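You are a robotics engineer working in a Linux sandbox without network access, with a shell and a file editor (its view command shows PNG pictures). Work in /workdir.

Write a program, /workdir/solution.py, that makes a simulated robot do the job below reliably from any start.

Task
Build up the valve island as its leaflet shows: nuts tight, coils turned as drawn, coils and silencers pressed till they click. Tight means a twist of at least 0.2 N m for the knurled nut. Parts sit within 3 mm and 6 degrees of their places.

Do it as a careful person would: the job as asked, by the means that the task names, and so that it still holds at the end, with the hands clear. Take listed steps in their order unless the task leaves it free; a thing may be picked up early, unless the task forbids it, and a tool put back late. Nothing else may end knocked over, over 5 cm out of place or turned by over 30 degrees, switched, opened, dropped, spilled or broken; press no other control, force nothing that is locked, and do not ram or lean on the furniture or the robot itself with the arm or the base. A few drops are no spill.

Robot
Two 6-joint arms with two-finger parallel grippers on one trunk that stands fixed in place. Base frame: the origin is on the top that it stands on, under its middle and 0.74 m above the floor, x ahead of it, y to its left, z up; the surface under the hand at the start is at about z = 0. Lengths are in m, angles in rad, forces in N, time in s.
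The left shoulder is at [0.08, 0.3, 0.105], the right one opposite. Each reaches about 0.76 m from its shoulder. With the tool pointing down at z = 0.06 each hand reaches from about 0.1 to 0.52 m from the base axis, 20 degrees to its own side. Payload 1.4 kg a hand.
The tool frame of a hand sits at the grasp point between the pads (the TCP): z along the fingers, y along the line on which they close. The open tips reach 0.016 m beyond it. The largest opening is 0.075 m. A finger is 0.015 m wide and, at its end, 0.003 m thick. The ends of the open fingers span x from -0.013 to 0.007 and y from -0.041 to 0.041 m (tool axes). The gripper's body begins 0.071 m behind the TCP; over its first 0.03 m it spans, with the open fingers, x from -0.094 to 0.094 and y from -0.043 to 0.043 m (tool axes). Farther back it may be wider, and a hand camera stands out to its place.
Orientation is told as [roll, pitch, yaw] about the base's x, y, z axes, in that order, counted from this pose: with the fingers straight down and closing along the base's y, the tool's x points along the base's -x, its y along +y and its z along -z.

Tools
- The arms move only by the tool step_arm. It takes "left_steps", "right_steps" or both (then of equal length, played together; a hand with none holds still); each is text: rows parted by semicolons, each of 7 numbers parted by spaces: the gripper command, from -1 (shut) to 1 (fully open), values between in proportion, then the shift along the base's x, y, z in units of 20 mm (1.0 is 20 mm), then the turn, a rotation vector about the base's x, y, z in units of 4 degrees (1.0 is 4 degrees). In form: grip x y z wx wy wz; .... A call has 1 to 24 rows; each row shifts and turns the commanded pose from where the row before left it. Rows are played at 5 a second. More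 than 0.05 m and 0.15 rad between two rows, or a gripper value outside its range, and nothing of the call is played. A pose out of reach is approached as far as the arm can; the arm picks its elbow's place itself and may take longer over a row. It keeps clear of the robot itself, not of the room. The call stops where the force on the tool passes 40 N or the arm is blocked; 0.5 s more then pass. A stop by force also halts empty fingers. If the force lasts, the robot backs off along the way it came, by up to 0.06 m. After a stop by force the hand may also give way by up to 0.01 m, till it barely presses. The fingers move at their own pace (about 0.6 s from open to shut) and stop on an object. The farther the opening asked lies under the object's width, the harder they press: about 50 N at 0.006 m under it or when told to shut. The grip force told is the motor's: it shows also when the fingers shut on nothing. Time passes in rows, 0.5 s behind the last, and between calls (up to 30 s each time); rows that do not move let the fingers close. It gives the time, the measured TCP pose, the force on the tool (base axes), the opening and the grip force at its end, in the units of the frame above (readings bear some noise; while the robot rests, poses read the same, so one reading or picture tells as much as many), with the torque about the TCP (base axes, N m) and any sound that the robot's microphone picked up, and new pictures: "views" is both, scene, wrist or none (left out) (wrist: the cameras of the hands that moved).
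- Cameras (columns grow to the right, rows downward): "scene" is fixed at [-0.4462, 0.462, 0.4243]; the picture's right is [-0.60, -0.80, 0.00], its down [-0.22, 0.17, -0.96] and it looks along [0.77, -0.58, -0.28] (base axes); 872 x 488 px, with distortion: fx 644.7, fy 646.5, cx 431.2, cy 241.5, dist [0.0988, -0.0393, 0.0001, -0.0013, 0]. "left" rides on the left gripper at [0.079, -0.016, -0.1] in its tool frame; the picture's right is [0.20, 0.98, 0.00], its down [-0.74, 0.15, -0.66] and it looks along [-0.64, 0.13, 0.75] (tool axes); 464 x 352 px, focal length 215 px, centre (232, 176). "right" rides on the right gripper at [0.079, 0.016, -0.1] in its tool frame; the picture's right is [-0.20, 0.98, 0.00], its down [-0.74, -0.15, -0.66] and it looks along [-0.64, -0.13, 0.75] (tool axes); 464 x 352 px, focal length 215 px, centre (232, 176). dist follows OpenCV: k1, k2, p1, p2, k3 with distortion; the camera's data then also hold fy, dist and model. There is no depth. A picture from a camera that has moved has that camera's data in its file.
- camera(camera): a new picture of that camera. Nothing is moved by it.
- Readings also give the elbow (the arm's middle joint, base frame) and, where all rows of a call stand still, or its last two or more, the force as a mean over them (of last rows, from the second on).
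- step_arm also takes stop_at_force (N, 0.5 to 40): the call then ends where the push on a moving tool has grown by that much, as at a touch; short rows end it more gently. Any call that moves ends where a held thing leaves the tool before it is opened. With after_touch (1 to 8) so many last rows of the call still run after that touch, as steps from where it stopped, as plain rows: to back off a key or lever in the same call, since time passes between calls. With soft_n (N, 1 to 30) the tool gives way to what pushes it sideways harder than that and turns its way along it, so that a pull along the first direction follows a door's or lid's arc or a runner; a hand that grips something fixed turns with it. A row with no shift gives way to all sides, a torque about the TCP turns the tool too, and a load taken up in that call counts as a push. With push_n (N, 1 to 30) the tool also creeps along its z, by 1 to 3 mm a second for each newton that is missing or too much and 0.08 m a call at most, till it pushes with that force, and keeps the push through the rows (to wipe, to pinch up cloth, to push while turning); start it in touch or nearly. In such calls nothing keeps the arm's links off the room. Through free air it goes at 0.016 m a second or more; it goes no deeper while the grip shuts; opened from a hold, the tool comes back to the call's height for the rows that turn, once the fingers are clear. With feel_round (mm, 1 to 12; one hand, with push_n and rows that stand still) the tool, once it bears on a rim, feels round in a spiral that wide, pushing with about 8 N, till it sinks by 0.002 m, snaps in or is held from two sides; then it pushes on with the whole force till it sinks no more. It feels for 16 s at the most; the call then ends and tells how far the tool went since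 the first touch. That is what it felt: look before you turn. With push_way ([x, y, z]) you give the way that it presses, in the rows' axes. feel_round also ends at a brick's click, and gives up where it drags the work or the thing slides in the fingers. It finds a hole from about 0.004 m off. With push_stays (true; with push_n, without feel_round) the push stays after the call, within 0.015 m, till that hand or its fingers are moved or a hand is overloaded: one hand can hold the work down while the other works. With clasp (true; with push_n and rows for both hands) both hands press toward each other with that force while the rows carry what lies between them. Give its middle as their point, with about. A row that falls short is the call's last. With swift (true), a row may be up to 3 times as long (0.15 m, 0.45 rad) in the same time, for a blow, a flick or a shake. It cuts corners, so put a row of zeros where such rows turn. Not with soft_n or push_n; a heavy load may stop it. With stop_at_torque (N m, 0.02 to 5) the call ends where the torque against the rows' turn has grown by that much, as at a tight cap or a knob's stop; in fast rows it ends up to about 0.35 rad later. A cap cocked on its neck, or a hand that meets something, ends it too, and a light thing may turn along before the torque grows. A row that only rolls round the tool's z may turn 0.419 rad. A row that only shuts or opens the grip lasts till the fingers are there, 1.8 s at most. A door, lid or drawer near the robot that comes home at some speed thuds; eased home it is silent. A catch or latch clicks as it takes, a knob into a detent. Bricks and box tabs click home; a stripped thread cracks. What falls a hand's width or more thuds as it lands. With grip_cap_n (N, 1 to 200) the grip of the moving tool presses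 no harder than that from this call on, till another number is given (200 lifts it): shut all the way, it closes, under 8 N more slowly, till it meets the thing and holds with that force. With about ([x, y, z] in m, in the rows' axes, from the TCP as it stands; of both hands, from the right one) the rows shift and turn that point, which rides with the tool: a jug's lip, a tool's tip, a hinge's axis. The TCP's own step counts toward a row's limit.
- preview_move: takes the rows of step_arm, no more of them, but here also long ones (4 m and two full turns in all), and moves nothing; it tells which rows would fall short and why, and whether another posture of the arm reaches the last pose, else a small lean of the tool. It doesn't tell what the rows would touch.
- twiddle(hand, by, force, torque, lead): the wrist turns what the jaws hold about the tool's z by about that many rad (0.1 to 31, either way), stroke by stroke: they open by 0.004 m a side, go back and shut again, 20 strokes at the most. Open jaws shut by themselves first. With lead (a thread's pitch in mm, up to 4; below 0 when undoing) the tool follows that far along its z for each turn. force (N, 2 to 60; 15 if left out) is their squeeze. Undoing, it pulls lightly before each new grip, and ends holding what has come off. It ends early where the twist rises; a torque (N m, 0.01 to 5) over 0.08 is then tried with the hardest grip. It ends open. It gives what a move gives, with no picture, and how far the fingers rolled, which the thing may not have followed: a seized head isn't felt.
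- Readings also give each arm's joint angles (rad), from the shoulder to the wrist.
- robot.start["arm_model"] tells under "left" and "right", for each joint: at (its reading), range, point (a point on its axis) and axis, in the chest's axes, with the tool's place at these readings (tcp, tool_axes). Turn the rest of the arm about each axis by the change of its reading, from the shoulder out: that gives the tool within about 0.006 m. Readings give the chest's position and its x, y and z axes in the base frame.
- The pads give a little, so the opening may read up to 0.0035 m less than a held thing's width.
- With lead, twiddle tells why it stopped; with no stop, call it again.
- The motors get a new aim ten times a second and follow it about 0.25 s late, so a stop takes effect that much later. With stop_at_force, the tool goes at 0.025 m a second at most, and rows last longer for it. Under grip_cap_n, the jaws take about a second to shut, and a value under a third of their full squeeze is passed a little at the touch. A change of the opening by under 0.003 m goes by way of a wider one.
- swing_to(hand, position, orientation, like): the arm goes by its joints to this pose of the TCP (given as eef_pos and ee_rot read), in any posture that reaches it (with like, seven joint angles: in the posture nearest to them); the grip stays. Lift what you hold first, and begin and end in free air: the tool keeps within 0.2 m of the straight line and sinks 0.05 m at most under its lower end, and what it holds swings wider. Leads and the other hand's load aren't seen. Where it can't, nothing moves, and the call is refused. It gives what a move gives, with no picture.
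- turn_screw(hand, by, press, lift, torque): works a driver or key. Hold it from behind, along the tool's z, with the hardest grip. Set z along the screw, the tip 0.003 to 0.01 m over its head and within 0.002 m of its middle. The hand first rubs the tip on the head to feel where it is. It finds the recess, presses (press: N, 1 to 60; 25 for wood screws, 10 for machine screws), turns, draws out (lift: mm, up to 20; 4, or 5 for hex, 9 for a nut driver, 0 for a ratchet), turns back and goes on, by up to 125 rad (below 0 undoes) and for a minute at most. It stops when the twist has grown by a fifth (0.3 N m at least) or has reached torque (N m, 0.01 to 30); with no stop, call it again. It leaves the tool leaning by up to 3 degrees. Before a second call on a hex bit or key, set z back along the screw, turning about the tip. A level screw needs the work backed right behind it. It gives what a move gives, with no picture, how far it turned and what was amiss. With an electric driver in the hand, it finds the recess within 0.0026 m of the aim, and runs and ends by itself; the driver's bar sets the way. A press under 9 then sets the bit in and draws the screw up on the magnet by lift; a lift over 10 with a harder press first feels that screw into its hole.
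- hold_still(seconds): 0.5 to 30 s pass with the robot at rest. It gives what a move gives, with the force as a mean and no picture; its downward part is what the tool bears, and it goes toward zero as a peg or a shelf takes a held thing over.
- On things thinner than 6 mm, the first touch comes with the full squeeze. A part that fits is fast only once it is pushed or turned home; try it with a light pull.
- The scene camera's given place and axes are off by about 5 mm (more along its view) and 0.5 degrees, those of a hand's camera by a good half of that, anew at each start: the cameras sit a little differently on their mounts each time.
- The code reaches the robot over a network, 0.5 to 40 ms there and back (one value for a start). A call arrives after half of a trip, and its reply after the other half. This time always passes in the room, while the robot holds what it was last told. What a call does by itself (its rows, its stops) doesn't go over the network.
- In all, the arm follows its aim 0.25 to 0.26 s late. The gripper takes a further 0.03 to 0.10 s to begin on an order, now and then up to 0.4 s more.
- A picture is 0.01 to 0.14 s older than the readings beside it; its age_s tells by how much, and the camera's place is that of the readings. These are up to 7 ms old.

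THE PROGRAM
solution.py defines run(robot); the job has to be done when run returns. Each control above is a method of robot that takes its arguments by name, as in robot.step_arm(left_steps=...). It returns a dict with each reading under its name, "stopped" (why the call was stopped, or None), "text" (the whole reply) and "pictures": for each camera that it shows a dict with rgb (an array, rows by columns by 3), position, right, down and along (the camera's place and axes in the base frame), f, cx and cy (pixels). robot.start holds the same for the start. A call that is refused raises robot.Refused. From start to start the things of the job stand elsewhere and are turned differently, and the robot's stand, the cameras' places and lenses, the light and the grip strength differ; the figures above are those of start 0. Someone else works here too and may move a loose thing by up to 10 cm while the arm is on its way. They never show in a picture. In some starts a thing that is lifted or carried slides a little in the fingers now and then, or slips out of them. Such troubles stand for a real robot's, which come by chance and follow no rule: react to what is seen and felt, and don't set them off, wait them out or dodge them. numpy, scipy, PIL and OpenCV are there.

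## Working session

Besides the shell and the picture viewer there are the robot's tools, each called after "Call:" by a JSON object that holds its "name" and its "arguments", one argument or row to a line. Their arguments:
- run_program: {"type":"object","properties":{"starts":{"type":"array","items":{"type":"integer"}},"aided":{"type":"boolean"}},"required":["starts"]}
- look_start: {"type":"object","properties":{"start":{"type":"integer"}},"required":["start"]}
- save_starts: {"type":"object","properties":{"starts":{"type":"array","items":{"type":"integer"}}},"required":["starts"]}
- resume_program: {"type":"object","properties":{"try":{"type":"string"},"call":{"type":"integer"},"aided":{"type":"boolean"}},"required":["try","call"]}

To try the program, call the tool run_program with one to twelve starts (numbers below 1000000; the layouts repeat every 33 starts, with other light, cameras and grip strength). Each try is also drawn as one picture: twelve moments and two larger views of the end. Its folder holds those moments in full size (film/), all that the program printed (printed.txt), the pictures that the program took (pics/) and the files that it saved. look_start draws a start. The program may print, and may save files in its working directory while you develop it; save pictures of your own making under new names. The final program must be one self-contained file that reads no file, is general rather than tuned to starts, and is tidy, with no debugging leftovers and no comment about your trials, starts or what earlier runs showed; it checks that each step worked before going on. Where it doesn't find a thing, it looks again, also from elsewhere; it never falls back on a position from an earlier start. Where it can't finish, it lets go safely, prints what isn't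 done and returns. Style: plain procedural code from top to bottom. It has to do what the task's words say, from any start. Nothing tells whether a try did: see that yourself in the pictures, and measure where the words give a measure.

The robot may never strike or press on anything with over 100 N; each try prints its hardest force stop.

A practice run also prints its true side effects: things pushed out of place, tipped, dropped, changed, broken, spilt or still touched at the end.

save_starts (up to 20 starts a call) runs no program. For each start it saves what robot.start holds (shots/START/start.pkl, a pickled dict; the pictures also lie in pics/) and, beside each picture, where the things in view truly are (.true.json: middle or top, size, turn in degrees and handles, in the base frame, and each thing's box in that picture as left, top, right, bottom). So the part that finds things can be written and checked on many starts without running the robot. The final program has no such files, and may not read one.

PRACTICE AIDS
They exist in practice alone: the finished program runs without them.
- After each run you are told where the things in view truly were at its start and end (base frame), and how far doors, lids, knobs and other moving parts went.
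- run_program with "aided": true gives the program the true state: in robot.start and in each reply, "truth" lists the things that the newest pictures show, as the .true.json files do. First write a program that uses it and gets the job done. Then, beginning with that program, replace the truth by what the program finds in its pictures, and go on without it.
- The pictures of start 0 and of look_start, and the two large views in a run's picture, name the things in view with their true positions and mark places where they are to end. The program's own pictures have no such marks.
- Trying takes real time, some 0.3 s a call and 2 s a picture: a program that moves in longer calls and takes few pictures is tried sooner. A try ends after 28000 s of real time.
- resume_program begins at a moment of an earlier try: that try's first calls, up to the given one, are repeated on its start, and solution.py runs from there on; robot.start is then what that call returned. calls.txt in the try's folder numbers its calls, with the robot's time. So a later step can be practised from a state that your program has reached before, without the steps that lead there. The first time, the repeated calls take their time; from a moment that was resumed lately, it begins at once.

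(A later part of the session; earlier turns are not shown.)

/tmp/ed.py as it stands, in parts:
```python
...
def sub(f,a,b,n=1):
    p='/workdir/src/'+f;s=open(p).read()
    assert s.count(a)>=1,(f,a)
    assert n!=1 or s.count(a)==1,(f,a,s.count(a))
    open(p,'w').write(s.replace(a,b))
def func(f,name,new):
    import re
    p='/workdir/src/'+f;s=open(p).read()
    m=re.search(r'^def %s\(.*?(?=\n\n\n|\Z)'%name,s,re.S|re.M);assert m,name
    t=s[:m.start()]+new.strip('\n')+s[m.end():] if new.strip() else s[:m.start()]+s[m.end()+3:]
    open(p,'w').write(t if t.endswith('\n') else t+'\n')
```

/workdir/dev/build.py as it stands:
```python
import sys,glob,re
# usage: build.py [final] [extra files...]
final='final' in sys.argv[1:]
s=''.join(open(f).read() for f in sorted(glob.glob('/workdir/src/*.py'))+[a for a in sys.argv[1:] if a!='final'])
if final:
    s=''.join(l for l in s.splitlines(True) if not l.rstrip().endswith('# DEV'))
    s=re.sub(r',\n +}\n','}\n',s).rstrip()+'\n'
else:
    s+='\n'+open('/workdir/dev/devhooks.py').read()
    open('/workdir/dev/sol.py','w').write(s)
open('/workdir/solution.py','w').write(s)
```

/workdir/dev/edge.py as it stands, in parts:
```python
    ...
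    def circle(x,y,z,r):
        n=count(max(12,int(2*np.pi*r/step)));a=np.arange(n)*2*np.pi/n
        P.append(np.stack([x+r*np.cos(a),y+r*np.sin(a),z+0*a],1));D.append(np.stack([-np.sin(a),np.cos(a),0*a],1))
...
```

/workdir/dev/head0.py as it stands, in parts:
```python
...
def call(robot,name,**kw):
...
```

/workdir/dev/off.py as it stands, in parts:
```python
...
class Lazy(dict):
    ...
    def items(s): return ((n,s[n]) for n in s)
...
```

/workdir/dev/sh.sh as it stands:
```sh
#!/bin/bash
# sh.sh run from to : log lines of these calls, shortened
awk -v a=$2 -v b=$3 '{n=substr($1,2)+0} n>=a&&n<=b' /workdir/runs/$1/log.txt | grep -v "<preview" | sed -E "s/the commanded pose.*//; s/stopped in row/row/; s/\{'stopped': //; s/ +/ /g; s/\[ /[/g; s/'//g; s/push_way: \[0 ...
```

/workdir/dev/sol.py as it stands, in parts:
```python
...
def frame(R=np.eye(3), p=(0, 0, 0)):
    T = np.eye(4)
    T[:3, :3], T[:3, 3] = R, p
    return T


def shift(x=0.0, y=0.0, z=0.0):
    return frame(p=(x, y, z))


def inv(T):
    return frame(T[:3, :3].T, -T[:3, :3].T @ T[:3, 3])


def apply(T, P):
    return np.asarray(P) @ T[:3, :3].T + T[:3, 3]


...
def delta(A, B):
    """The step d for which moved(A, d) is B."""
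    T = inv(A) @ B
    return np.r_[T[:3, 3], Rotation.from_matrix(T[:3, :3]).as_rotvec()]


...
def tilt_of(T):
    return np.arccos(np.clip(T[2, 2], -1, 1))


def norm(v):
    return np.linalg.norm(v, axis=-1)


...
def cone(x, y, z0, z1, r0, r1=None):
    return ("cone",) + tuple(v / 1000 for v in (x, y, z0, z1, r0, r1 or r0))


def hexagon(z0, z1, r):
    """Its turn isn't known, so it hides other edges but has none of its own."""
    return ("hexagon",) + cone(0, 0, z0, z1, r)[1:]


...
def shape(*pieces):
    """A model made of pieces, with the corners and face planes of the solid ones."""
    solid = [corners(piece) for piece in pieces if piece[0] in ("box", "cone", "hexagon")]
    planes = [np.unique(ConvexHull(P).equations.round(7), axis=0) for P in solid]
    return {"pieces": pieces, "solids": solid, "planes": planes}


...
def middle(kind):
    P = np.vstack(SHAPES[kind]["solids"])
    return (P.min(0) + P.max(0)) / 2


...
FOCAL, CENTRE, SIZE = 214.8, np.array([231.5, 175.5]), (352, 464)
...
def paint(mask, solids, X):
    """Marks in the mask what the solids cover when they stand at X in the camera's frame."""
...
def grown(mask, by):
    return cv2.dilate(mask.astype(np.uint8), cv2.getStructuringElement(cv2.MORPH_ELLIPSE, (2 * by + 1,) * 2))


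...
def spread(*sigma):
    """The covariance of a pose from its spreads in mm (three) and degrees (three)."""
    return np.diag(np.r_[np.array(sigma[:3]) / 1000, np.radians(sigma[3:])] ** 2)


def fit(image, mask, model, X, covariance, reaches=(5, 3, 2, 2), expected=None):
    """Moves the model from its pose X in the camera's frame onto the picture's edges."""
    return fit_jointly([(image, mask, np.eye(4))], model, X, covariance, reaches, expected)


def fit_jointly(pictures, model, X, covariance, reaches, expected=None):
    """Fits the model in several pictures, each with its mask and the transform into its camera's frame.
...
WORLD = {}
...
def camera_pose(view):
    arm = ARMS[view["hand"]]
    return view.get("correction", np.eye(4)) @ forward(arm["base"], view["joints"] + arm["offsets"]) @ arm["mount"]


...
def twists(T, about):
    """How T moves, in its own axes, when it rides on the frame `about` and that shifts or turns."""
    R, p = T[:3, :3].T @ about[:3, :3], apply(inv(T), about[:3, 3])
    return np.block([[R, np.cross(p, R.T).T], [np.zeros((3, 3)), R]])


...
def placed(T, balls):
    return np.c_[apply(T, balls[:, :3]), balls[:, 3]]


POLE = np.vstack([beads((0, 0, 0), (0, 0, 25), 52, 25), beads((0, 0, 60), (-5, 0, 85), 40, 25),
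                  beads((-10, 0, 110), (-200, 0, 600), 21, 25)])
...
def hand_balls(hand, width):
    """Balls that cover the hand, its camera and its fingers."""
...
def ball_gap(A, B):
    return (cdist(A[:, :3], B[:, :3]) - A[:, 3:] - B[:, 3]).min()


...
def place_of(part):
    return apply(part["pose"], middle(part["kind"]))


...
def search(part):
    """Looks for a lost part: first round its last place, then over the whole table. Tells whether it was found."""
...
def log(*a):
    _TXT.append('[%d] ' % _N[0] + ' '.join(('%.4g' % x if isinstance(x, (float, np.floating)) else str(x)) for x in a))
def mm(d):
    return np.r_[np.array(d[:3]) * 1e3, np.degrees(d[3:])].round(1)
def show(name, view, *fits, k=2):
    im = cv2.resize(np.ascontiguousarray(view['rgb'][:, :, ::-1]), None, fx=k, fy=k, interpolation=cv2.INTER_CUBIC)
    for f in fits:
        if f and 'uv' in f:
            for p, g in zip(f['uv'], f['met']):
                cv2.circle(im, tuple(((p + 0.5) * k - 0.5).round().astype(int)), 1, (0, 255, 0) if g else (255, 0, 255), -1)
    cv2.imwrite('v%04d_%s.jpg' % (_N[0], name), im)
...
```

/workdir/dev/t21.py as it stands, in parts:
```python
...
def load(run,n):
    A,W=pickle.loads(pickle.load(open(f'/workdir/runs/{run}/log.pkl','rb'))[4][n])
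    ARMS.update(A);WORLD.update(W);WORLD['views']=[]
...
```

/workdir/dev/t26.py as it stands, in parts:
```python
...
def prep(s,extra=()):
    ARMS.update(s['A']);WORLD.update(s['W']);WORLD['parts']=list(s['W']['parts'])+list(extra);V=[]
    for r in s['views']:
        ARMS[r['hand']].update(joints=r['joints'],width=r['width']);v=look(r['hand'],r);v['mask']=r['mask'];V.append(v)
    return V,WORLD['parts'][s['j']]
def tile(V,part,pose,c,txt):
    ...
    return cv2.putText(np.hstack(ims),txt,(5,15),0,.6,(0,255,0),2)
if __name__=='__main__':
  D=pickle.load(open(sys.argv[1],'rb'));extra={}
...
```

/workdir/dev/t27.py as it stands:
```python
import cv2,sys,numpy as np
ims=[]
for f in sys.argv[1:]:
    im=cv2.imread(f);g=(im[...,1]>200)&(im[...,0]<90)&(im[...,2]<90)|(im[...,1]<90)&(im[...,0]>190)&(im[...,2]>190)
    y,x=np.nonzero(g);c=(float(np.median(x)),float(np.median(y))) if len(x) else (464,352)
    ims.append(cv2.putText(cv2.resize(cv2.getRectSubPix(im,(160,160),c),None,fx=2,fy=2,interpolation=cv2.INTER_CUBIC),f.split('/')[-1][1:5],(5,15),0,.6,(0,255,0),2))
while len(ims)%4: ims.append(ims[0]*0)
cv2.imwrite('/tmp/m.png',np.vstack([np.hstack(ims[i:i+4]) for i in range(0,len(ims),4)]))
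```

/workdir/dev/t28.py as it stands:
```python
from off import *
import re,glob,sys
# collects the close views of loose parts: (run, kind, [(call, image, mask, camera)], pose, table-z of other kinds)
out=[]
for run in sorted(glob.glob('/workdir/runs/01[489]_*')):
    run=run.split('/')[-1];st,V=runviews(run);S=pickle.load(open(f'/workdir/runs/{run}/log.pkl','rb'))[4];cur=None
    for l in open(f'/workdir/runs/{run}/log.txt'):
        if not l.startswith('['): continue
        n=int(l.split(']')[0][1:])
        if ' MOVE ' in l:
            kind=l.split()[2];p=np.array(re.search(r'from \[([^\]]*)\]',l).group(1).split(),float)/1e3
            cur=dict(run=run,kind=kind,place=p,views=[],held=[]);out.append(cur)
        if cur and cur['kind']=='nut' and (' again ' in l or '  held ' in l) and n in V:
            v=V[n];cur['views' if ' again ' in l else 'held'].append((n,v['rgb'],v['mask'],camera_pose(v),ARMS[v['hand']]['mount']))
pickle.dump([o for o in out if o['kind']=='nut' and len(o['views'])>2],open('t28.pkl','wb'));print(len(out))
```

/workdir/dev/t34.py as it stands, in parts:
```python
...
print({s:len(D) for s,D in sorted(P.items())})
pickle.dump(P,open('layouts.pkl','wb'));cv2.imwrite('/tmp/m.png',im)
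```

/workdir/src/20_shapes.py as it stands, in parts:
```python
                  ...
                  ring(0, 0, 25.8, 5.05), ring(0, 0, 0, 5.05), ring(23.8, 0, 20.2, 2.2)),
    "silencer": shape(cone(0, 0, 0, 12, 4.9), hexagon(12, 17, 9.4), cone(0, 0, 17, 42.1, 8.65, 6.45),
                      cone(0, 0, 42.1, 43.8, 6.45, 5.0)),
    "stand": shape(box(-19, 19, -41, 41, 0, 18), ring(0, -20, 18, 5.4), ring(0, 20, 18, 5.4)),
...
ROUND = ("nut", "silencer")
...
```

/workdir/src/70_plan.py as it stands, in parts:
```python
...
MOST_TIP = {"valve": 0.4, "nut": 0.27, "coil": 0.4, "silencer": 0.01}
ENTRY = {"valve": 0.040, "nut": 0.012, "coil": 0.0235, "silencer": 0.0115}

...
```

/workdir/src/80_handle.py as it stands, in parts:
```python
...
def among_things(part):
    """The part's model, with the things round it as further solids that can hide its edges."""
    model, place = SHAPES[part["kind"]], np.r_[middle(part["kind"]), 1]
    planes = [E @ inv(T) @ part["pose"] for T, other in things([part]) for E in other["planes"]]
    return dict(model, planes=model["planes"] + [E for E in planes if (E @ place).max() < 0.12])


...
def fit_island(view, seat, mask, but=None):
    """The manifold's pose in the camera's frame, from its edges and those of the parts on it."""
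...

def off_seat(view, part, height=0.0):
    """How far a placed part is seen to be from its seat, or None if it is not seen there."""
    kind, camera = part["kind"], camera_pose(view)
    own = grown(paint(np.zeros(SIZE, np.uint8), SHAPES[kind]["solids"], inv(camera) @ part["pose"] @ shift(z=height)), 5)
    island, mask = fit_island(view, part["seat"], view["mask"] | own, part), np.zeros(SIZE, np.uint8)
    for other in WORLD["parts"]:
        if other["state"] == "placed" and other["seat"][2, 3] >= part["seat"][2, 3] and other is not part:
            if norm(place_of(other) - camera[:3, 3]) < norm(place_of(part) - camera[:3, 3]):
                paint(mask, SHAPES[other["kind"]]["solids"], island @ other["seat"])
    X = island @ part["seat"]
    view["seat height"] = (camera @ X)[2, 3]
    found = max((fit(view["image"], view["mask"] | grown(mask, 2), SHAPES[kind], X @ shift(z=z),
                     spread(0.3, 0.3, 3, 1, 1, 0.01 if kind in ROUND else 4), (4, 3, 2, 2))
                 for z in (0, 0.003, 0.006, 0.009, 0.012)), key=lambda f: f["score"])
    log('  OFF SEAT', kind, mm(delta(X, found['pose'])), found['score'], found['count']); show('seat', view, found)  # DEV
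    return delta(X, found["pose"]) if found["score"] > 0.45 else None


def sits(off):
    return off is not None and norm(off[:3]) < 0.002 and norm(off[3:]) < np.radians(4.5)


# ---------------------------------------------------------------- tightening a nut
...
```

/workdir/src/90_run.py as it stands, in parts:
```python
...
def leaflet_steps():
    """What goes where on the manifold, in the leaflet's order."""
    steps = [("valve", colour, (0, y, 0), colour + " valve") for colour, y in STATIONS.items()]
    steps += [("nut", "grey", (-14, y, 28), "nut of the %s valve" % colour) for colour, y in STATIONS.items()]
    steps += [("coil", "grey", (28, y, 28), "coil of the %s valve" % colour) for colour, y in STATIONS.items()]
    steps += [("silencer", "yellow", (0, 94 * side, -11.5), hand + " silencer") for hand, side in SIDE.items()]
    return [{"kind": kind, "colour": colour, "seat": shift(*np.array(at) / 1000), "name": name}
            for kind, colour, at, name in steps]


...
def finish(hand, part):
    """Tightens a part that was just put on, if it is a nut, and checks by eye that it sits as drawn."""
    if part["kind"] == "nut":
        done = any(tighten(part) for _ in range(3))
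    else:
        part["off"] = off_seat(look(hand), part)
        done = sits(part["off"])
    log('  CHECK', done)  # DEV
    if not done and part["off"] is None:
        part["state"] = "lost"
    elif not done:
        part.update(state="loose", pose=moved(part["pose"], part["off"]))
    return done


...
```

```bash
cd /workdir/dev; python3 build.py; cat > t35.py <<'E'
from off import *
import collections
np.set_printoptions(precision=1,suppress=True,linewidth=200)
D=pickle.load(open('../runs/023_start17/keepout.pkl','rb'));B=[];C=collections.Counter()
for name,w,path,text in D:
    m=re.search(r"fall short: row ([\d, ]*\d) \(row \d+: ([^;]*)",text)
    bad=[int(r)-3 for r in m.group(1).split(',') if int(r)>2] if m else []
    C[name,m and m.group(2),'none' if not bad else 'all' if bad[0]==0 else 'ok']+=1
    if bad and bad[0]>0: B.append((name,w,(path[bad[0]]+path[bad[0]-1])/2,m.group(2)))
if __name__=='__main__':
    print(C)
    im=np.full((700,1200,3),255,np.uint8);px=lambda x,y:(int(600-y*1100),int(450-x*1100))
    for y in(-.3,.3): cv2.rectangle(im,px(.024,y-.1),px(.096,y+.1),(0,0,0))
    for name,w,T,r in B:
        p=apply(T,(0,0,-.008));c=(0,0,255) if w<.01 else (0,160,0) if w<.035 else (255,0,0)
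        cv2.circle(im,px(*p[:2]),2,c,-1)
    cv2.imwrite('/tmp/m.png',im[150:560])
    for nm,lo,hi in (('own',(.024,.2,0),(.096,.4,.06)),('other',(.024,-.4,0),(.096,-.2,.06))):
      for W in (0,.028,.046):
        g=[]
        for name,w,T,r in B:
            if name==nm and abs(w-W)<.005:
                b=placed(T,hand_balls('left',w));g.append((norm(np.maximum(np.subtract(lo,b[:,:3]),b[:,:3]-hi).clip(0))-b[:,3]).min()*1e3)
        print(nm,W,len(g),np.percentile(g,[0,5,25,50,75,95,100]) if g else '')
E
timeout 200 python3 t35.py
```

```text
Counter({('own', "the arm would meet the robot's body", 'ok'): 207, ('own', None, 'none'): 199, ('pole', None, 'none'): 75, ('own', "the arm would meet the robot's body", 'all'): 44, ('other', None, 'none'): 44, ('pole', "the arm would meet the robot's body", 'ok'): 36, ('pole', "the arm would meet the robot's body", 'all'): 35, ('other', "the arm would meet the robot's body", 'ok'): 34, ('other', 'the arm would meet the other arm', 'ok'): 20, ('other', "the arm would meet the robot's body", 'all'): 16, ('other', 'the arm would meet the other arm', 'all'): 6, ('pole', 'the arm would meet the other arm', 'all'): 4})
own 0 69 [-3.2 -1.   6.7 20.3 30.5 43.  54.8]
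own 0.028 62 [-2.5 -0.8  3.6 10.5 27.2 47.5 52.6]
own 0.046 76 [-3.3 -1.   4.6 12.7 24.7 45.6 50.4]
other 0 11 [-3.2 -2.1 -0.9  5.6 19.6 28.2 33.1]
other 0.028 20 [-1.  -1.   4.4  7.9 13.5 22.5 31.8]
other 0.046 23 [-1.  -0.9  5.3  9.6 17.3 32.1 49.9]
```

View /tmp/m.png

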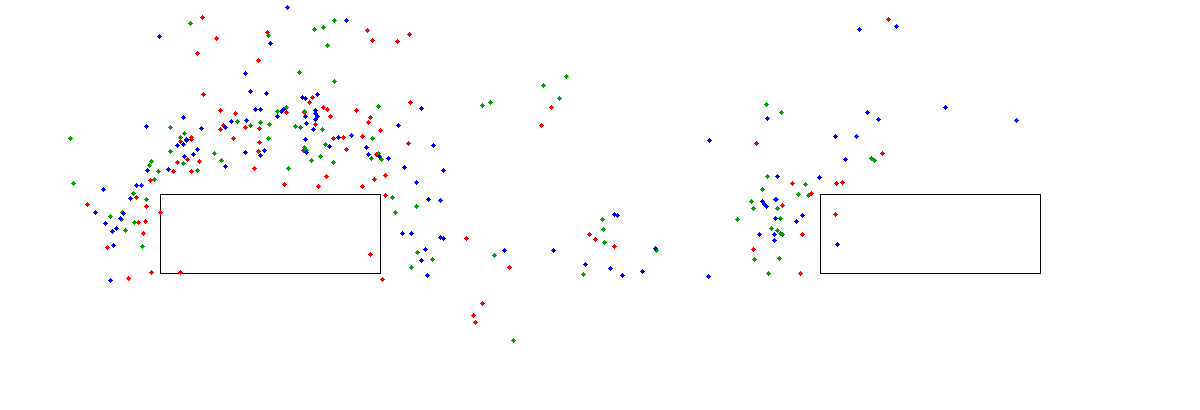

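```bash
cd /workdir/dev; cat > t36.py <<'E'
from t35 import *
S=[(w,T) for name,w,T,r in B if name!='pole' and 'body' in r]
S=[(w,shift(-.06,-.3*np.sign(T[1,3]))@T) for w,T in S if ball_gap(placed(T,hand_balls('left',w)),POLE)>.04]
FREE=[(w,shift(-.06,-.3*np.sign(p[-1][1,3]))@p[-1]) for name,w,p,t in D if name!='pole' and 'fall short' not in t]
print(len(S),len(FREE))
def groups(w):
    b=hand_balls('left',w);z=b[:,2]
    return {'tips':b[z<.014],'finger':b[(z>=.014)&(z<.064)],'rail':b[(z>.064)&(z<.07)],'motor':b[(z>.07)&(b[:,3]>.03)],'cam':b[(z>.07)&(b[:,3]<.03)]}
G=[{k:placed(T,b) for k,b in groups(w).items()} for w,T in S]
def sdf(P,hx,hy,top,r):
    q=np.abs(P[:,:2])-(hx,hy)+r;d=norm(q.clip(0))+q.max(1).clip(None,0)-r;e=np.c_[d,P[:,2]-top]
    return (norm(e.clip(0))+e.max(1).clip(None,0)-P[:,3]).min()
def res(p): return np.array([min(sdf(g[k],*p[:4])-m for k,m in zip(g,np.r_[p[4],0,p[5:]])) for g in G])*1e3
if __name__=='__main__':
  for p0 in ([.11,.11,.06,.11,-.02,0,0,0],[.05,.11,.06,.01,0,0,0,0],[.1,.1,.1,.1,-.05,0,0,0],[.1,.12,.02,.1,0,0,0,0]):
    r=least_squares(res,p0,loss='soft_l1',f_scale=2,diff_step=None,x_scale=.01,max_nfev=40);e=res(r.x);print(r.x*1e3,np.percentile(e,[0,5,25,50,75,95,100]))
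  for w,T in sorted(S+FREE,key=lambda s:sdf(np.array([[*apply(s[1],(0,0,-.008)),0]]),.036,.1,.1,0))[:26]:
    p=apply(T,(0,0,-.008));print('free' if any(T is f for _,f in FREE) else 'edge',round(w*1e3),p*1e3,'x',T[:3,0],'z',T[:3,2])
E
OMP_NUM_THREADS=1 timeout 400 python3 t36.py
```

```text
233 243
[ 78.7 111.9  51.1 -23.  -61.9 -28.1   0.   -3.4] [-38.2 -15.1  -5.8  -0.5   5.7  29.   85.6]
[ 57.1 103.3  73.3 -42.4  -6.2 -35.   11.6   4.2] [-28.5 -16.4  -6.1  -0.5   6.8  26.3  37.7]
[  80.8  187.1  140.9  267.3    1.6   -7.7 -116.2   -8.6] [-36.  -16.8  -3.7  -0.    3.6  10.9  23.1]
[221.3 139.8  26.9  75.2 -15.2 -40.1   0.    3.9] [-26.1 -10.7  -5.4  -0.2   5.4  10.3  92.2]
edge 46 [-10.   84.3  74.3] x [ 0.8  0.3 -0.5] z [0.3 0.5 0.8]
edge 0 [17.5 86.1 66.4] x [-0.4 -0.6  0.7] z [0.4 0.6 0.7]
edge 0 [-18.3 -91.5  65.1] x [ 0.3 -0.9  0.3] z [-0.2  0.2  1. ]
edge 0 [19.4 99.9 65.3] x [-0.8  0.6  0. ] z [ 0. -0.  1.]
free 0 [39.6 99.7 15.5] x [ 1.  -0.1 -0.2] z [ 0.2 -0.   1. ]
free 0 [39.9 98.4 21.7] x [ 0.7 -0.4 -0.6] z [ 0.5 -0.4  0.8]
free 0 [40.  99.9 27.7] x [-0.1 -0.5  0.9] z [0.1 0.9 0.5]
free 46 [  34.8 -104.1   17.9] x [ 0.6 -0.7 -0.3] z [ 0.2 -0.3  0.9]
free 46 [ 37.1 104.7  14.8] x [ 0.9  0.4 -0.3] z [0.3 0.1 1. ]
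free 28 [ 40.9 -96.5  17.4] x [ 0.8 -0.1 -0.6] z [ 0.6 -0.   0.8]
edge 0 [  35.4 -105.1   31.6] x [ 0.8 -0.4 -0.5] z [ 0.4 -0.2  0.9]
free 0 [ 41.7 -95.2  16.9] x [ 0.7 -0.3 -0.6] z [ 0.6 -0.2  0.8]
edge 0 [ -41.3 -102.5   26.1] x [ 0.5 -0.8 -0.4] z [ 0.2 -0.3  0.9]
free 0 [  34.9 -106.5   14.4] x [ 0.7  0.7 -0.1] z [ 0.3 -0.2  0.9]
edge 0 [ 42.8 -43.9  30.4] x [ 0.8 -0.1 -0.6] z [0.6 0.  0.8]
free 0 [ 43.  102.2  23.5] x [ 0.   0.9 -0.4] z [-0.   0.4  0.9]
edge 0 [ 43.6 -84.2  27.3] x [ 0.8 -0.1 -0.6] z [ 0.5 -0.1  0.8]
edge 0 [-35.3 107.8  25. ] x [-0.5  0.8 -0.2] z [-0.2  0.1  1. ]
edge 0 [ 36.5 108.   26.9] x [-0.5 -0.5  0.7] z [0.3 0.7 0.6]
edge 0 [ 44.9 -13.5  27.8] x [ 0.6  0.5 -0.6] z [0.5 0.4 0.8]
free 0 [ 45.3 -97.6  30.8] x [ 0.5 -0.8 -0.4] z [ 0.2 -0.3  0.9]
free 28 [ 44.8 103.9  19.3] x [ 0.7  0.5 -0.6] z [0.5 0.3 0.8]
edge 0 [46.  85.2 18.7] x [-0.  -0.8  0.7] z [0.2 0.6 0.7]
edge 28 [ 34.9 110.3  16.5] x [ 0.9  0.4 -0.1] z [ 0.1 -0.   1. ]
edge 0 [46.5 79.1 20.1] x [-0.4 -0.3  0.9] z [0.7 0.5 0.5]
edge 28 [  33.6 -111.1   33.1] x [ 0.3 -0.7 -0.6] z [ 0.2 -0.6  0.8]
```

```bash
cd /workdir; for a in "020_start8 1042 1054" "022_start18 708 719" "022_start14 172 177" "020_start6 631 643"; do echo == $a; W=120 dev/sh.sh $a | grep -vE "play|<step"; done; for k in silencer valve coil nut; do grep -h "OFF SEAT $k" runs/02[02]_*/log.txt | sed -E 's/.*SEAT \w+ \[//; s/\]//' | python3 -c "
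import sys,numpy as np
np.set_printoptions(precision=2,suppress=True,linewidth=200)
A=np.loadtxt(sys.stdin);A=A[(A[:,2]<4)|('$k'!='nut')];print('$k',len(A));print(np.percentile(A,[0,10,50,90,100],axis=0))"; done
```

```text
== 020_start8 1042 1054
[1044] SLID
[1044] held [-2.4 -0.6 3.5 1.5 0.9 -0. ] 0.9412 64
[1044] island [1.4 -1. 0.2 -0.1 -0.2 -0.2] 0.9142 682
[1046] held [-0. -0. 0.1 0.5 -0.1 0. ] 0.9394 62
[1046] island [1.3 -1.5 0.2 -0.1 -0.4 -0.1] 0.8894 619
[1046] error [0.4 1. 20.4 0.7 0.4 -0. ] lag [0.1 -0. -0.4 -0.2 -0.2 0. ]
[1048] held [0. -0. -0. -0. -0. -0.] 0.9242 61
[1048] island [1.3 -1.1 -0.1 0. -0.3 -0.2] 0.8759 600
[1048] error [0.4 -0.3 14.8 -0.4 0.1 -0. ] lag [-0.1 -0. -0.5 -0.1 -0.2 0.1]
[1049] lowered 4.489 snap
[1050] pushed 2.814 snap [-12.3 -7.5 15.6]
[1054] island [-2.5 -0.1 1. -0.1 0.3 -0.3] 0.9075 687
[1054] OFF SEAT silencer [0. -0. 4.5 -0.3 -0.3 0. ] 0.802 81
[1054] CHECK False
[1054] MOVE silencer left cost 4.238 last True from [291.24 185.92 46.87] to [291.35 185.8 20.51] w 0.034 lean -0.21
== 022_start18 708 719
[709] held [-0.1 0.3 -0.5 -0.5 -0.4 0. ] 0.9091 60
[709] island [0.6 0. 1.6 0.2 -0. -0.3] 0.8739 624
[711] held [-0. 0. 0. 0.3 0.1 0. ] 0.8769 57
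[711] island [1.6 0.3 2.5 0.3 -0. -0.3] 0.7901 591
[711] error [-0.6 -0.9 18.5 -0.2 0. -0. ] lag [-0.2 0.4 0. 0.2 0. 0. ]
[713] held [0. -0. -0. -0.3 -0.2 -0. ] 0.8788 58
[713] island [1.9 -0.1 1.9 0.2 -0. -0.3] 0.803 591
[713] error [-0.3 -0.2 16.3 -0.4 -0.2 -0. ] lag [-0.3 0.5 -0.8 0.2 0. 0.1]
[714] lowered 0.7959 snap
[715] pushed -1.658 snap [-1.2 -1.7 16.7]
[719] island [-0.8 -0.2 2.2 -0.3 0.1 -0.2] 0.8499 623
[719] OFF SEAT silencer [0. 0. 2. -0.1 0.8 0. ] 0.8762 92
[719] CHECK False
[719] MOVE silencer right cost 4.416 last True from [292.42 -64.03 44.43] to [292.09 -64.06 20.51] w 0.034 lean 0.2045
== 022_start14 172 177
[172] lowered 0.328 
[173] pushed -2.546 [-2. -0.1 10.1]
[177] island [-0.9 -2.3 2.9 -0.4 0. -0.2] 0.8164 578
[177] OFF SEAT valve [-0.1 -0.1 -2.3 -0.2 -0.2 -0.1] 0.8256 161
[177] CHECK False
[177] MOVE valve right cost 3.519 last True from [292.74 -20.25 55.24] to [292.92 -20.29 32.03] w 0.046 lean -0.1953
== 020_start6 631 643
[633] SLID
[633] held [-1.6 -0. -3.6 -0.6 1.2 0.1] 0.6622 49
[633] island [-0.1 -0.3 -1. -0.1 -0.1 -0.1] 0.8136 729
[635] held [-0.1 0.1 0.2 -0.2 0.2 0. ] 0.6316 48
[635] island [-1.4 -0.2 -0.4 -0.1 0.1 0. ] 0.7325 745
[635] error [0.6 -0.4 17.4 -0.1 0.2 -0. ] lag [0.6 0.1 0.4 -0.1 -0.1 -0. ]
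[637] held [0.2 0.1 -0.1 0.2 0.2 -0. ] 0.5867 44
[637] island [-1.5 -0.2 -0.9 -0.2 -0.1 -0. ] 0.7249 672
[637] error [-0.5 -0.9 13.8 0.1 0.6 0. ] lag [1.3 0.5 0.4 -0. -0.3 -0.1]
[639] held [-0.2 -0.1 0.1 -0.1 -0.1 0. ] 0.6316 48
[639] island [-1.2 -0.4 -1. -0.2 -0.1 -0. ] 0.7039 642
[639] error [0.9 0. 15.5 -0. -0.3 -0. ] lag [0.5 0.5 0.2 0. -0.1 -0.1]
[641] held [0.2 0.1 -0.2 0.1 -0.1 -0. ] 0.6316 48
[641] island [-1.2 -0.5 -0.7 -0.2 -0. 0. ] 0.7162 656
[641] error [0.4 0.1 14.6 -0. -0.3 -0. ] lag [0. 0.5 -0.2 0.1 -0.1 -0.1]
[642] lowered 12.5 
[643] held [0.1 0. 0. 0.2 0.3 -0. ] 0.6053 46
[643] island [0.5 -1.4 -1. -0.3 -0.2 -0.2] 0.7544 682
[643] STALL [1.5 -0.2 13. -0.1 -1.1 0.1] [2.47 0.71 -5.66]
silencer 31
[[-0.1  -0.1  -0.2  -0.6  -0.4   0.    0.61 63.  ]
 [ 0.    0.    0.2  -0.4  -0.3   0.    0.63 66.  ]
 [ 0.    0.    1.2  -0.1   0.1   0.    0.78 80.  ]
 [ 0.1   0.1   1.8   0.1   0.6   0.    0.83 90.  ]
 [ 0.1   0.1   4.5   0.2   0.8   0.    0.9  92.  ]]
valve 51
[[ -0.1   -0.6   -2.3   -0.9   -0.4   -1.1    0.77 161.  ]
 [  0.    -0.4   -0.9   -0.4   -0.2   -0.5    0.89 183.  ]
 [  0.1    0.    -0.4    0.1    0.1    0.     0.95 200.  ]
 [  0.2    0.3    0.1    0.4    0.2    0.4    0.97 207.  ]
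 [  0.3    0.6    0.5    0.7    0.5    0.7    0.99 220.  ]]
coil 45
[[ -0.2   -0.5   -1.    -1.    -1.    -1.5    0.78  83.  ]
 [  0.    -0.36  -0.7   -0.6   -0.3   -0.52   0.86 118.8 ]
 [  0.1    0.    -0.4    0.    -0.1    0.     0.91 131.  ]
 [  0.1    0.2    0.06   0.5    0.06   0.36   0.96 137.6 ]
 [  0.2    0.5    0.8    0.8    0.3    1.1    0.97 143.  ]]
nut 53
[[-0.1  -0.3  -0.6  -0.3  -0.5   0.    0.63 62.  ]
 [-0.1  -0.1  -0.4  -0.1  -0.2   0.    0.71 69.2 ]
 [ 0.    0.   -0.1   0.2   0.1   0.    0.79 78.  ]
 [ 0.1   0.08  0.1   0.48  0.4   0.    0.86 87.8 ]
 [ 0.1   0.2   0.8   0.9   0.6   0.    0.95 99.  ]]
```

```bash
cd /workdir/dev; cat > tr.py <<'E'
import pickle,sys
# tr.py run kind call... : truth of that kind at those calls
st,L,A,W,S=pickle.load(open(f'/workdir/runs/{sys.argv[1]}/log.pkl','rb'))
for n,_,_,r in L:
    if str(n) in sys.argv[3:]: print(n,[(t['centre'],t['yaw'],t['tilt'],t['foot_top_z']) for t in r.get('truth') or [] if t['name'].endswith(sys.argv[2])])
E
python3 tr.py 020_start8 silencer 1054 1056 1078 1079 1080; python3 tr.py 022_start18 silencer 719;  python3 t27.py ../runs/020_start8/v1054_seat.jpg ../runs/022_start18/v0719_seat.jpg $(ls ../runs/020_start6/v062*_again.jpg | tail -2) $(ls ../runs/020_start10/v06[12]*_again.jpg | tail -2) $(ls ../runs/020_start11/v059*_again.jpg | tail -2)
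```

```text
1054 [([0.29, 0.186, 0.043], 21.0, 0, [0.021, 0.065]), ([0.29, 0.374, 0.043], -62.0, 0, [0.021, 0.065])]
1056 [([0.29, 0.186, 0.043], 21.0, 0, [0.021, 0.065]), ([0.29, 0.374, 0.043], -62.0, 0, [0.021, 0.065])]
1078 [([0.29, 0.186, 0.043], 11.0, 0, [0.021, 0.065]), ([0.29, 0.374, 0.043], -62.0, 0, [0.021, 0.065])]
1079 [([0.29, 0.186, 0.043], 11.0, 0, [0.021, 0.065]), ([0.29, 0.374, 0.043], -62.0, 0, [0.021, 0.065])]
1080 [([0.29, 0.186, 0.043], 11.0, 0, [0.021, 0.065]), ([0.29, 0.374, 0.043], -62.0, 0, [0.021, 0.065])]
719 [([0.29, -0.064, 0.043], -35.0, 0, [0.021, 0.065]), ([0.29, 0.124, 0.043], -87.0, 0, [0.021, 0.065])]
```

View /tmp/m.png

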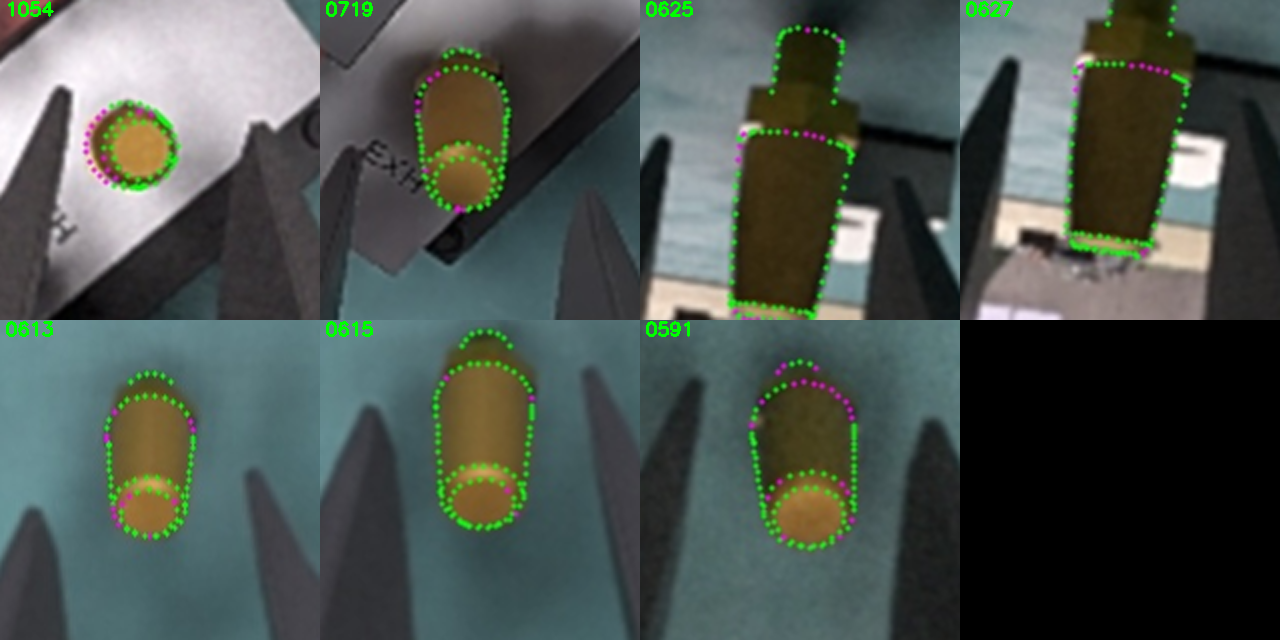

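```bash
cd /workdir/dev; sed -e "s/=='nut'/=='silencer'/g; s#'/workdir/runs/01\[489\]_\*'#'/workdir/runs/0[12][0248]_*'#; s/t28.pkl/t28s.pkl/" t28.py | sed "s/^    run=run.split/    if run.split('\/')[-1]<'014': continue\n    run=run.split/" > t28s.py; OMP_NUM_THREADS=1 timeout 500 python3 t28s.py
cat > t37.py <<'E'
from off import *
np.set_printoptions(precision=2,suppress=True,linewidth=200)
D=[o for o in pickle.load(open('t28s.pkl','rb')) if .018<o['place'][2]<.026];print(len(D))
def mk(p): return shape(cone(0,0,0,12,p[6]),hexagon(12,p[0],9.4),cone(0,0,p[0],p[1],p[2],p[3]),cone(0,0,p[1],p[4],p[3],p[5]))
p0=np.array([17,42.1,8.65,6.45,43.8,5.0,4.9]);V=[]
for o in D:
    P=shift(*o['place'][:2]);v=[]
    for n,rgb,mask,C,_ in o['views'][:3]:
        im=cv2.GaussianBlur(rgb.astype(np.float32),(0,0),.6)
        f=max((fit(im,mask,mk(p0),inv(C)@shift(x,y)@P,spread(8,8,4,.5,.5,10),(7,5,3,2,2),inv(C)@shift(*P[:2,3])) for x in(-.006,0,.006) for y in(-.006,0,.006)),key=lambda f:f['score'])
        P=shift(*(C@f['pose'])[:3,3]);v.append((im,mask,C,P))
    V.append(v)
def ev(p):
    m=mk(p);Z=[];SC=[]
    for v in V:
        z=[]
        for im,mask,C,P in v:
            f=max((fit(im,mask,m,inv(C)@shift(*(by*(P-C)[:3,3]))@P,spread(8,8,6,.5,.5,10),(3,2,2),inv(C)@shift(*P[:2,3])) for by in (-.02,.02)),key=lambda f:f['score'])
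            z.append((C@f['pose'])[2,3]*1e3);SC.append(f['score'])
        Z.append(z)
    Z=np.array(Z);return np.mean(SC)-.02*np.sqrt(Z.var(1,ddof=1).mean()),(np.median(Z,0),Z.std(0),np.sqrt(Z.var(1,ddof=1).mean()),np.mean(SC),np.percentile(SC,3))
best=ev(p0);print(p0,*best[1],flush=True)
for st in (1,.5):
  for i,s in enumerate([.6,.4,.2,.2,.3,.3,.2]):
    for d in (1,-1):
        ok=False
        while True:
            p=p0.copy();p[i]+=d*s*st;e=ev(p)
            if e[0]>best[0]+.0005: best,p0,ok=e,p,True
            else: break
        if ok: break
  print(p0,*best[1],flush=True)
E
OMP_NUM_THREADS=1 timeout 560 python3 t37.py
```

```text
380
44
[17.   42.1   8.65  6.45 43.8   5.    4.9 ] [-1.44 -0.35 -0.15] [2.36 2.34 1.76] 1.7105444740262794 0.8216890547299281 0.6141467727674624
[17.6  42.1   8.65  6.45 43.8   5.3   4.9 ] [-2.55 -1.16 -0.13] [2.64 2.5  1.88] 1.8634958324809405 0.8325170603553917 0.6436125319693095
[17.6  42.1   8.65  6.45 43.8   5.3   4.8 ] [-2.77 -1.03 -0.07] [2.63 2.49 1.87] 1.8776008365289498 0.8338254121810078 0.658748024384737
```

```bash
cd /workdir/dev; cat > /tmp/e.py <<'E'
from ed import *
sub('90_run.py','(0, 94 * side, -11.5)','(0, 94 * side, -11)')
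sub('70_plan.py','"silencer": 0.0115}','"silencer": 0.011}')
sub('20_shapes.py','''cone(0, 0, 17, 42.1, 8.65, 6.45),
                      cone(0, 0, 42.1, 43.8, 6.45, 5.0))''','''cone(0, 0, 17.3, 42.1, 8.6, 6.4),
                      cone(0, 0, 42.1, 43.9, 6.4, 5.15))''')
func('80_handle.py','off_seat','''
def off_seat(view, part, height=0.0):
    """How far a placed part is seen to be from its seat, or None if it is not seen there."""
    kind, camera, model = part["kind"], camera_pose(view), among_things(part)
    own = paint(np.zeros(SIZE, np.uint8), model["solids"], inv(camera) @ part["pose"] @ shift(z=height))
    X = fit_island(view, part["seat"], view["mask"] | grown(own, 5), part) @ part["seat"]
    view["seat height"] = (camera @ X)[2, 3]
    covariance = spread(0.3, 0.3, 1, 1, 1, 0.01 if kind in ROUND else 4)
    found = max((fit(view["image"], view["mask"], model, X @ shift(z=z), covariance, (4, 3, 2, 2))
                 for z in (0, 0.003, 0.006, 0.009, 0.012)),
                key=lambda f: f["score"] - 15 * abs(delta(X, f["pose"])[2] - height))
    log('  OFF SEAT', kind, mm(delta(X, found['pose'])), found['score'], found['count']); show('seat', view, found)  # DEV
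    return delta(X, found["pose"]) if found["score"] > 0.45 else None
''')
func('80_handle.py','sits','''
def sits(off):
    return off is not None and norm(off[:2]) < 0.002 and -0.003 < off[2] < 0.0025 and norm(off[3:]) < np.radians(5)
''')
E
PYTHONPATH=. python3 /tmp/e.py; python3 build.py; cat > t38.py <<'E'
from off import *
D=pickle.load(open('drops019.pkl','rb'))
for i,s in enumerate(D):
    t=s['truth']
    if t:
        r=(apply(inv(s['W']['manifold']),t['centre'])*1e3).round().astype(int);c=(apply(inv(s['W']['manifold']),place_of(s['W']['parts'][s['j']]))*1e3).round().astype(int)
        if abs(r[0])<75 and abs(r[1])<150: print(i,s['run'][4:],s['kind'],s['mode'],r.tolist(),t['tilt'],'from',c.tolist(),''.join(p['kind'][0] for p in s['W']['parts'] if p['state']=='placed'))
E
timeout 100 python3 t38.py
```

```text
0 start10 nut seat 0 [9, 24, 13] 90 from [-12, 51, 59] vvv
1 start10 nut seat 0 [-45, 28, 13] 90 from [-14, 1, 52] vvv
2 start10 nut end 1 [-36, -62, 36] 0 from [-14, -51, 76] vvv
6 start10 silencer end 2 [-11, 86, 22] 0 from [-1, 94, 51] vvv
8 start11 nut end 2 [14, 29, 31] 43 from [-14, 50, 79] vvv
9 start11 nut end 2 [-15, 2, 44] 0 from [-14, -49, 76] vvvn
10 start11 coil seat 0 [26, 27, 37] 24 from [34, 49, 73] vvvn
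12 start11 coil seat 0 [57, -36, 19] 79 from [35, -50, 68] vvvn
13 start11 silencer seat 0 [-74, 149, -23] 97 from [-2, 95, 29] vvvn
15 start12 nut end 2 [32, 25, 13] 90 from [-13, 48, 77] vvv
16 start12 nut end 4 [-8, 27, 13] 90 from [2, 7, 80] vvv
17 start12 nut end 1 [-8, -75, 13] 90 from [-14, -50, 77] vvv
22 start13 nut end 4 [-17, 50, 44] 0 from [-33, 7, 77] vvvn
24 start13 coil end 4 [70, -21, 10] 10 from [53, 18, 90] vvvn
25 start13 coil seat 0 [33, 1, 42] 0 from [38, 0, 68] vvvn
26 start13 silencer end 4 [-1, 76, 22] 0 from [-5, 91, 74] vvvn
27 start13 silencer end 2 [31, -99, 9] 97 from [-1, -95, 49] vvvn
28 start4 nut end 3 [5, 23, 32] 43 from [-15, 46, 87] vvv
32 start4 coil end 1 [6, -51, 52] 85 from [34, -50, 93] vvv
33 start5 nut seat 0 [-5, 27, 37] 113 from [-12, 52, 54] vvv
34 start5 nut end 2 [-40, -20, 13] 90 from [-14, 0, 76] vvv
35 start5 nut seat 0 [-18, -48, 43] 0 from [-15, -49, 51] vvv
37 start5 coil end 1 [37, -23, 41] 0 from [36, 1, 94] vvv
39 start5 silencer end 2 [-2, 84, 22] 0 from [-1, 93, 51] vvv
```

```bash
cd /workdir/dev; cat > t39.py <<'E'
from t26 import *
D=pickle.load(open('drops019.pkl','rb'));extra={};out={}
IDX=[0,1,2,6,8,9,10,12,15,16,17,22,24,25,26,27,28,32,33,34,35,37,39]
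for i in IDX:
    s=D[i];t=s['truth'];V,part=prep(s,extra.setdefault(s['run'],[]));c=place_of(part);kind=part['kind']
    for v in V: v['correction']=WORLD['manifold']@inv(camera_pose(v)@fit_island(v,inv(WORLD['manifold'])@shift(c[0],c[1],.05),v['mask']))
    M=WORLD['manifold'];Mt=np.array([round(M[0,3]/.05-.8)*.05+.04,round((M[1,3]-.03)/.05)*.05+.03,.032]);ct=apply(M,t['centre']-Mt)
    pics=[(v['image'],v['mask'],inv(camera_pose(v))) for v in V];F=[]
    Rs=[R for R in Rotation.random(6000,0).as_matrix() if abs(np.degrees(tilt_of(R))-t['tilt'])<(12 if t['tilt']<15 else 5)][:14 if kind in ROUND else 90]
    for R in Rs:
        pose=frame(R,ct)@shift(*-middle(kind));lever=twists(pose,shift(*ct))
        F.append(fit_jointly(pics,among_things(dict(part,pose=pose)),pose,lever@spread(3,3,3,15,15,15)@lever.T,(5,4,3,2,2)))
    f=max(F,key=lambda f:f['count']/(f['points']+40));p=apply(f['pose'],middle(kind))
    print(i,kind,((p-ct)*1e3).round(),t['tilt'],round(np.degrees(tilt_of(f['pose']))),'%.2f'%f['score'],f['count'],flush=True)
    out[i]=dict(pose=f['pose'],corr=[v['correction'] for v in V],extra=list(extra[s['run']]))
    extra[s['run']].append(dict(part,state='loose',pose=f['pose']))
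    cv2.imwrite('/tmp/h%02d.png'%i,tile(V,part,f['pose'],p,str(i)))
pickle.dump(out,open('drops019_true.pkl','wb'))
E
OMP_NUM_THREADS=1 timeout 500 python3 t39.py; python3 - <<'E'
import cv2,numpy as np
I=[cv2.imread('/tmp/h%02d.png'%i) for i in (1,2,9,15,16,17,24,25,28,33,34,37)]
cv2.imwrite('/tmp/m.png',np.hstack([np.vstack(I[:6]),np.vstack(I[6:])]))
E
```

```text
0 nut [1. 1. 0.] 90 86 0.62 136
1 nut [-0. -0. -0.] 90 88 0.70 220
2 nut [ 0. -0.  0.] 0 2 0.79 267
6 silencer [-0.  0.  0.] 0 1 0.73 242
8 nut [-1. -1.  0.] 43 44 0.82 238
9 nut [ 0.  0. -0.] 0 0 0.89 247
10 coil [-0. -1.  0.] 24 24 0.78 404
12 coil [-0.  0. -1.] 79 80 0.86 261
15 nut [ 0.  1. -0.] 90 87 0.73 194
16 nut [-0.  1.  0.] 90 86 0.72 145
17 nut [-0. -0. -1.] 90 90 0.64 195
22 nut [ 0. -0. -0.] 0 2 0.90 164
24 coil [ 1. -0. -1.] 10 10 0.80 180
25 coil [-0.  0. -0.] 0 0 0.87 452
26 silencer [-0. -1.  1.] 0 3 0.80 195
27 silencer [-0. -1.  1.] 97 100 0.73 227
28 nut [-0. -0.  0.] 43 44 0.79 290
32 coil [-1.  0. -1.] 85 85 0.53 328
33 nut [-0.  0.  1.] 113 116 0.63 293
34 nut [ 0.  1. -1.] 90 88 0.70 186
35 nut [0. 0. 0.] 0 0 0.82 292
37 coil [-1.  0. -0.] 0 0 0.78 381
39 silencer [-0.  0.  1.] 0 1 0.74 217
```

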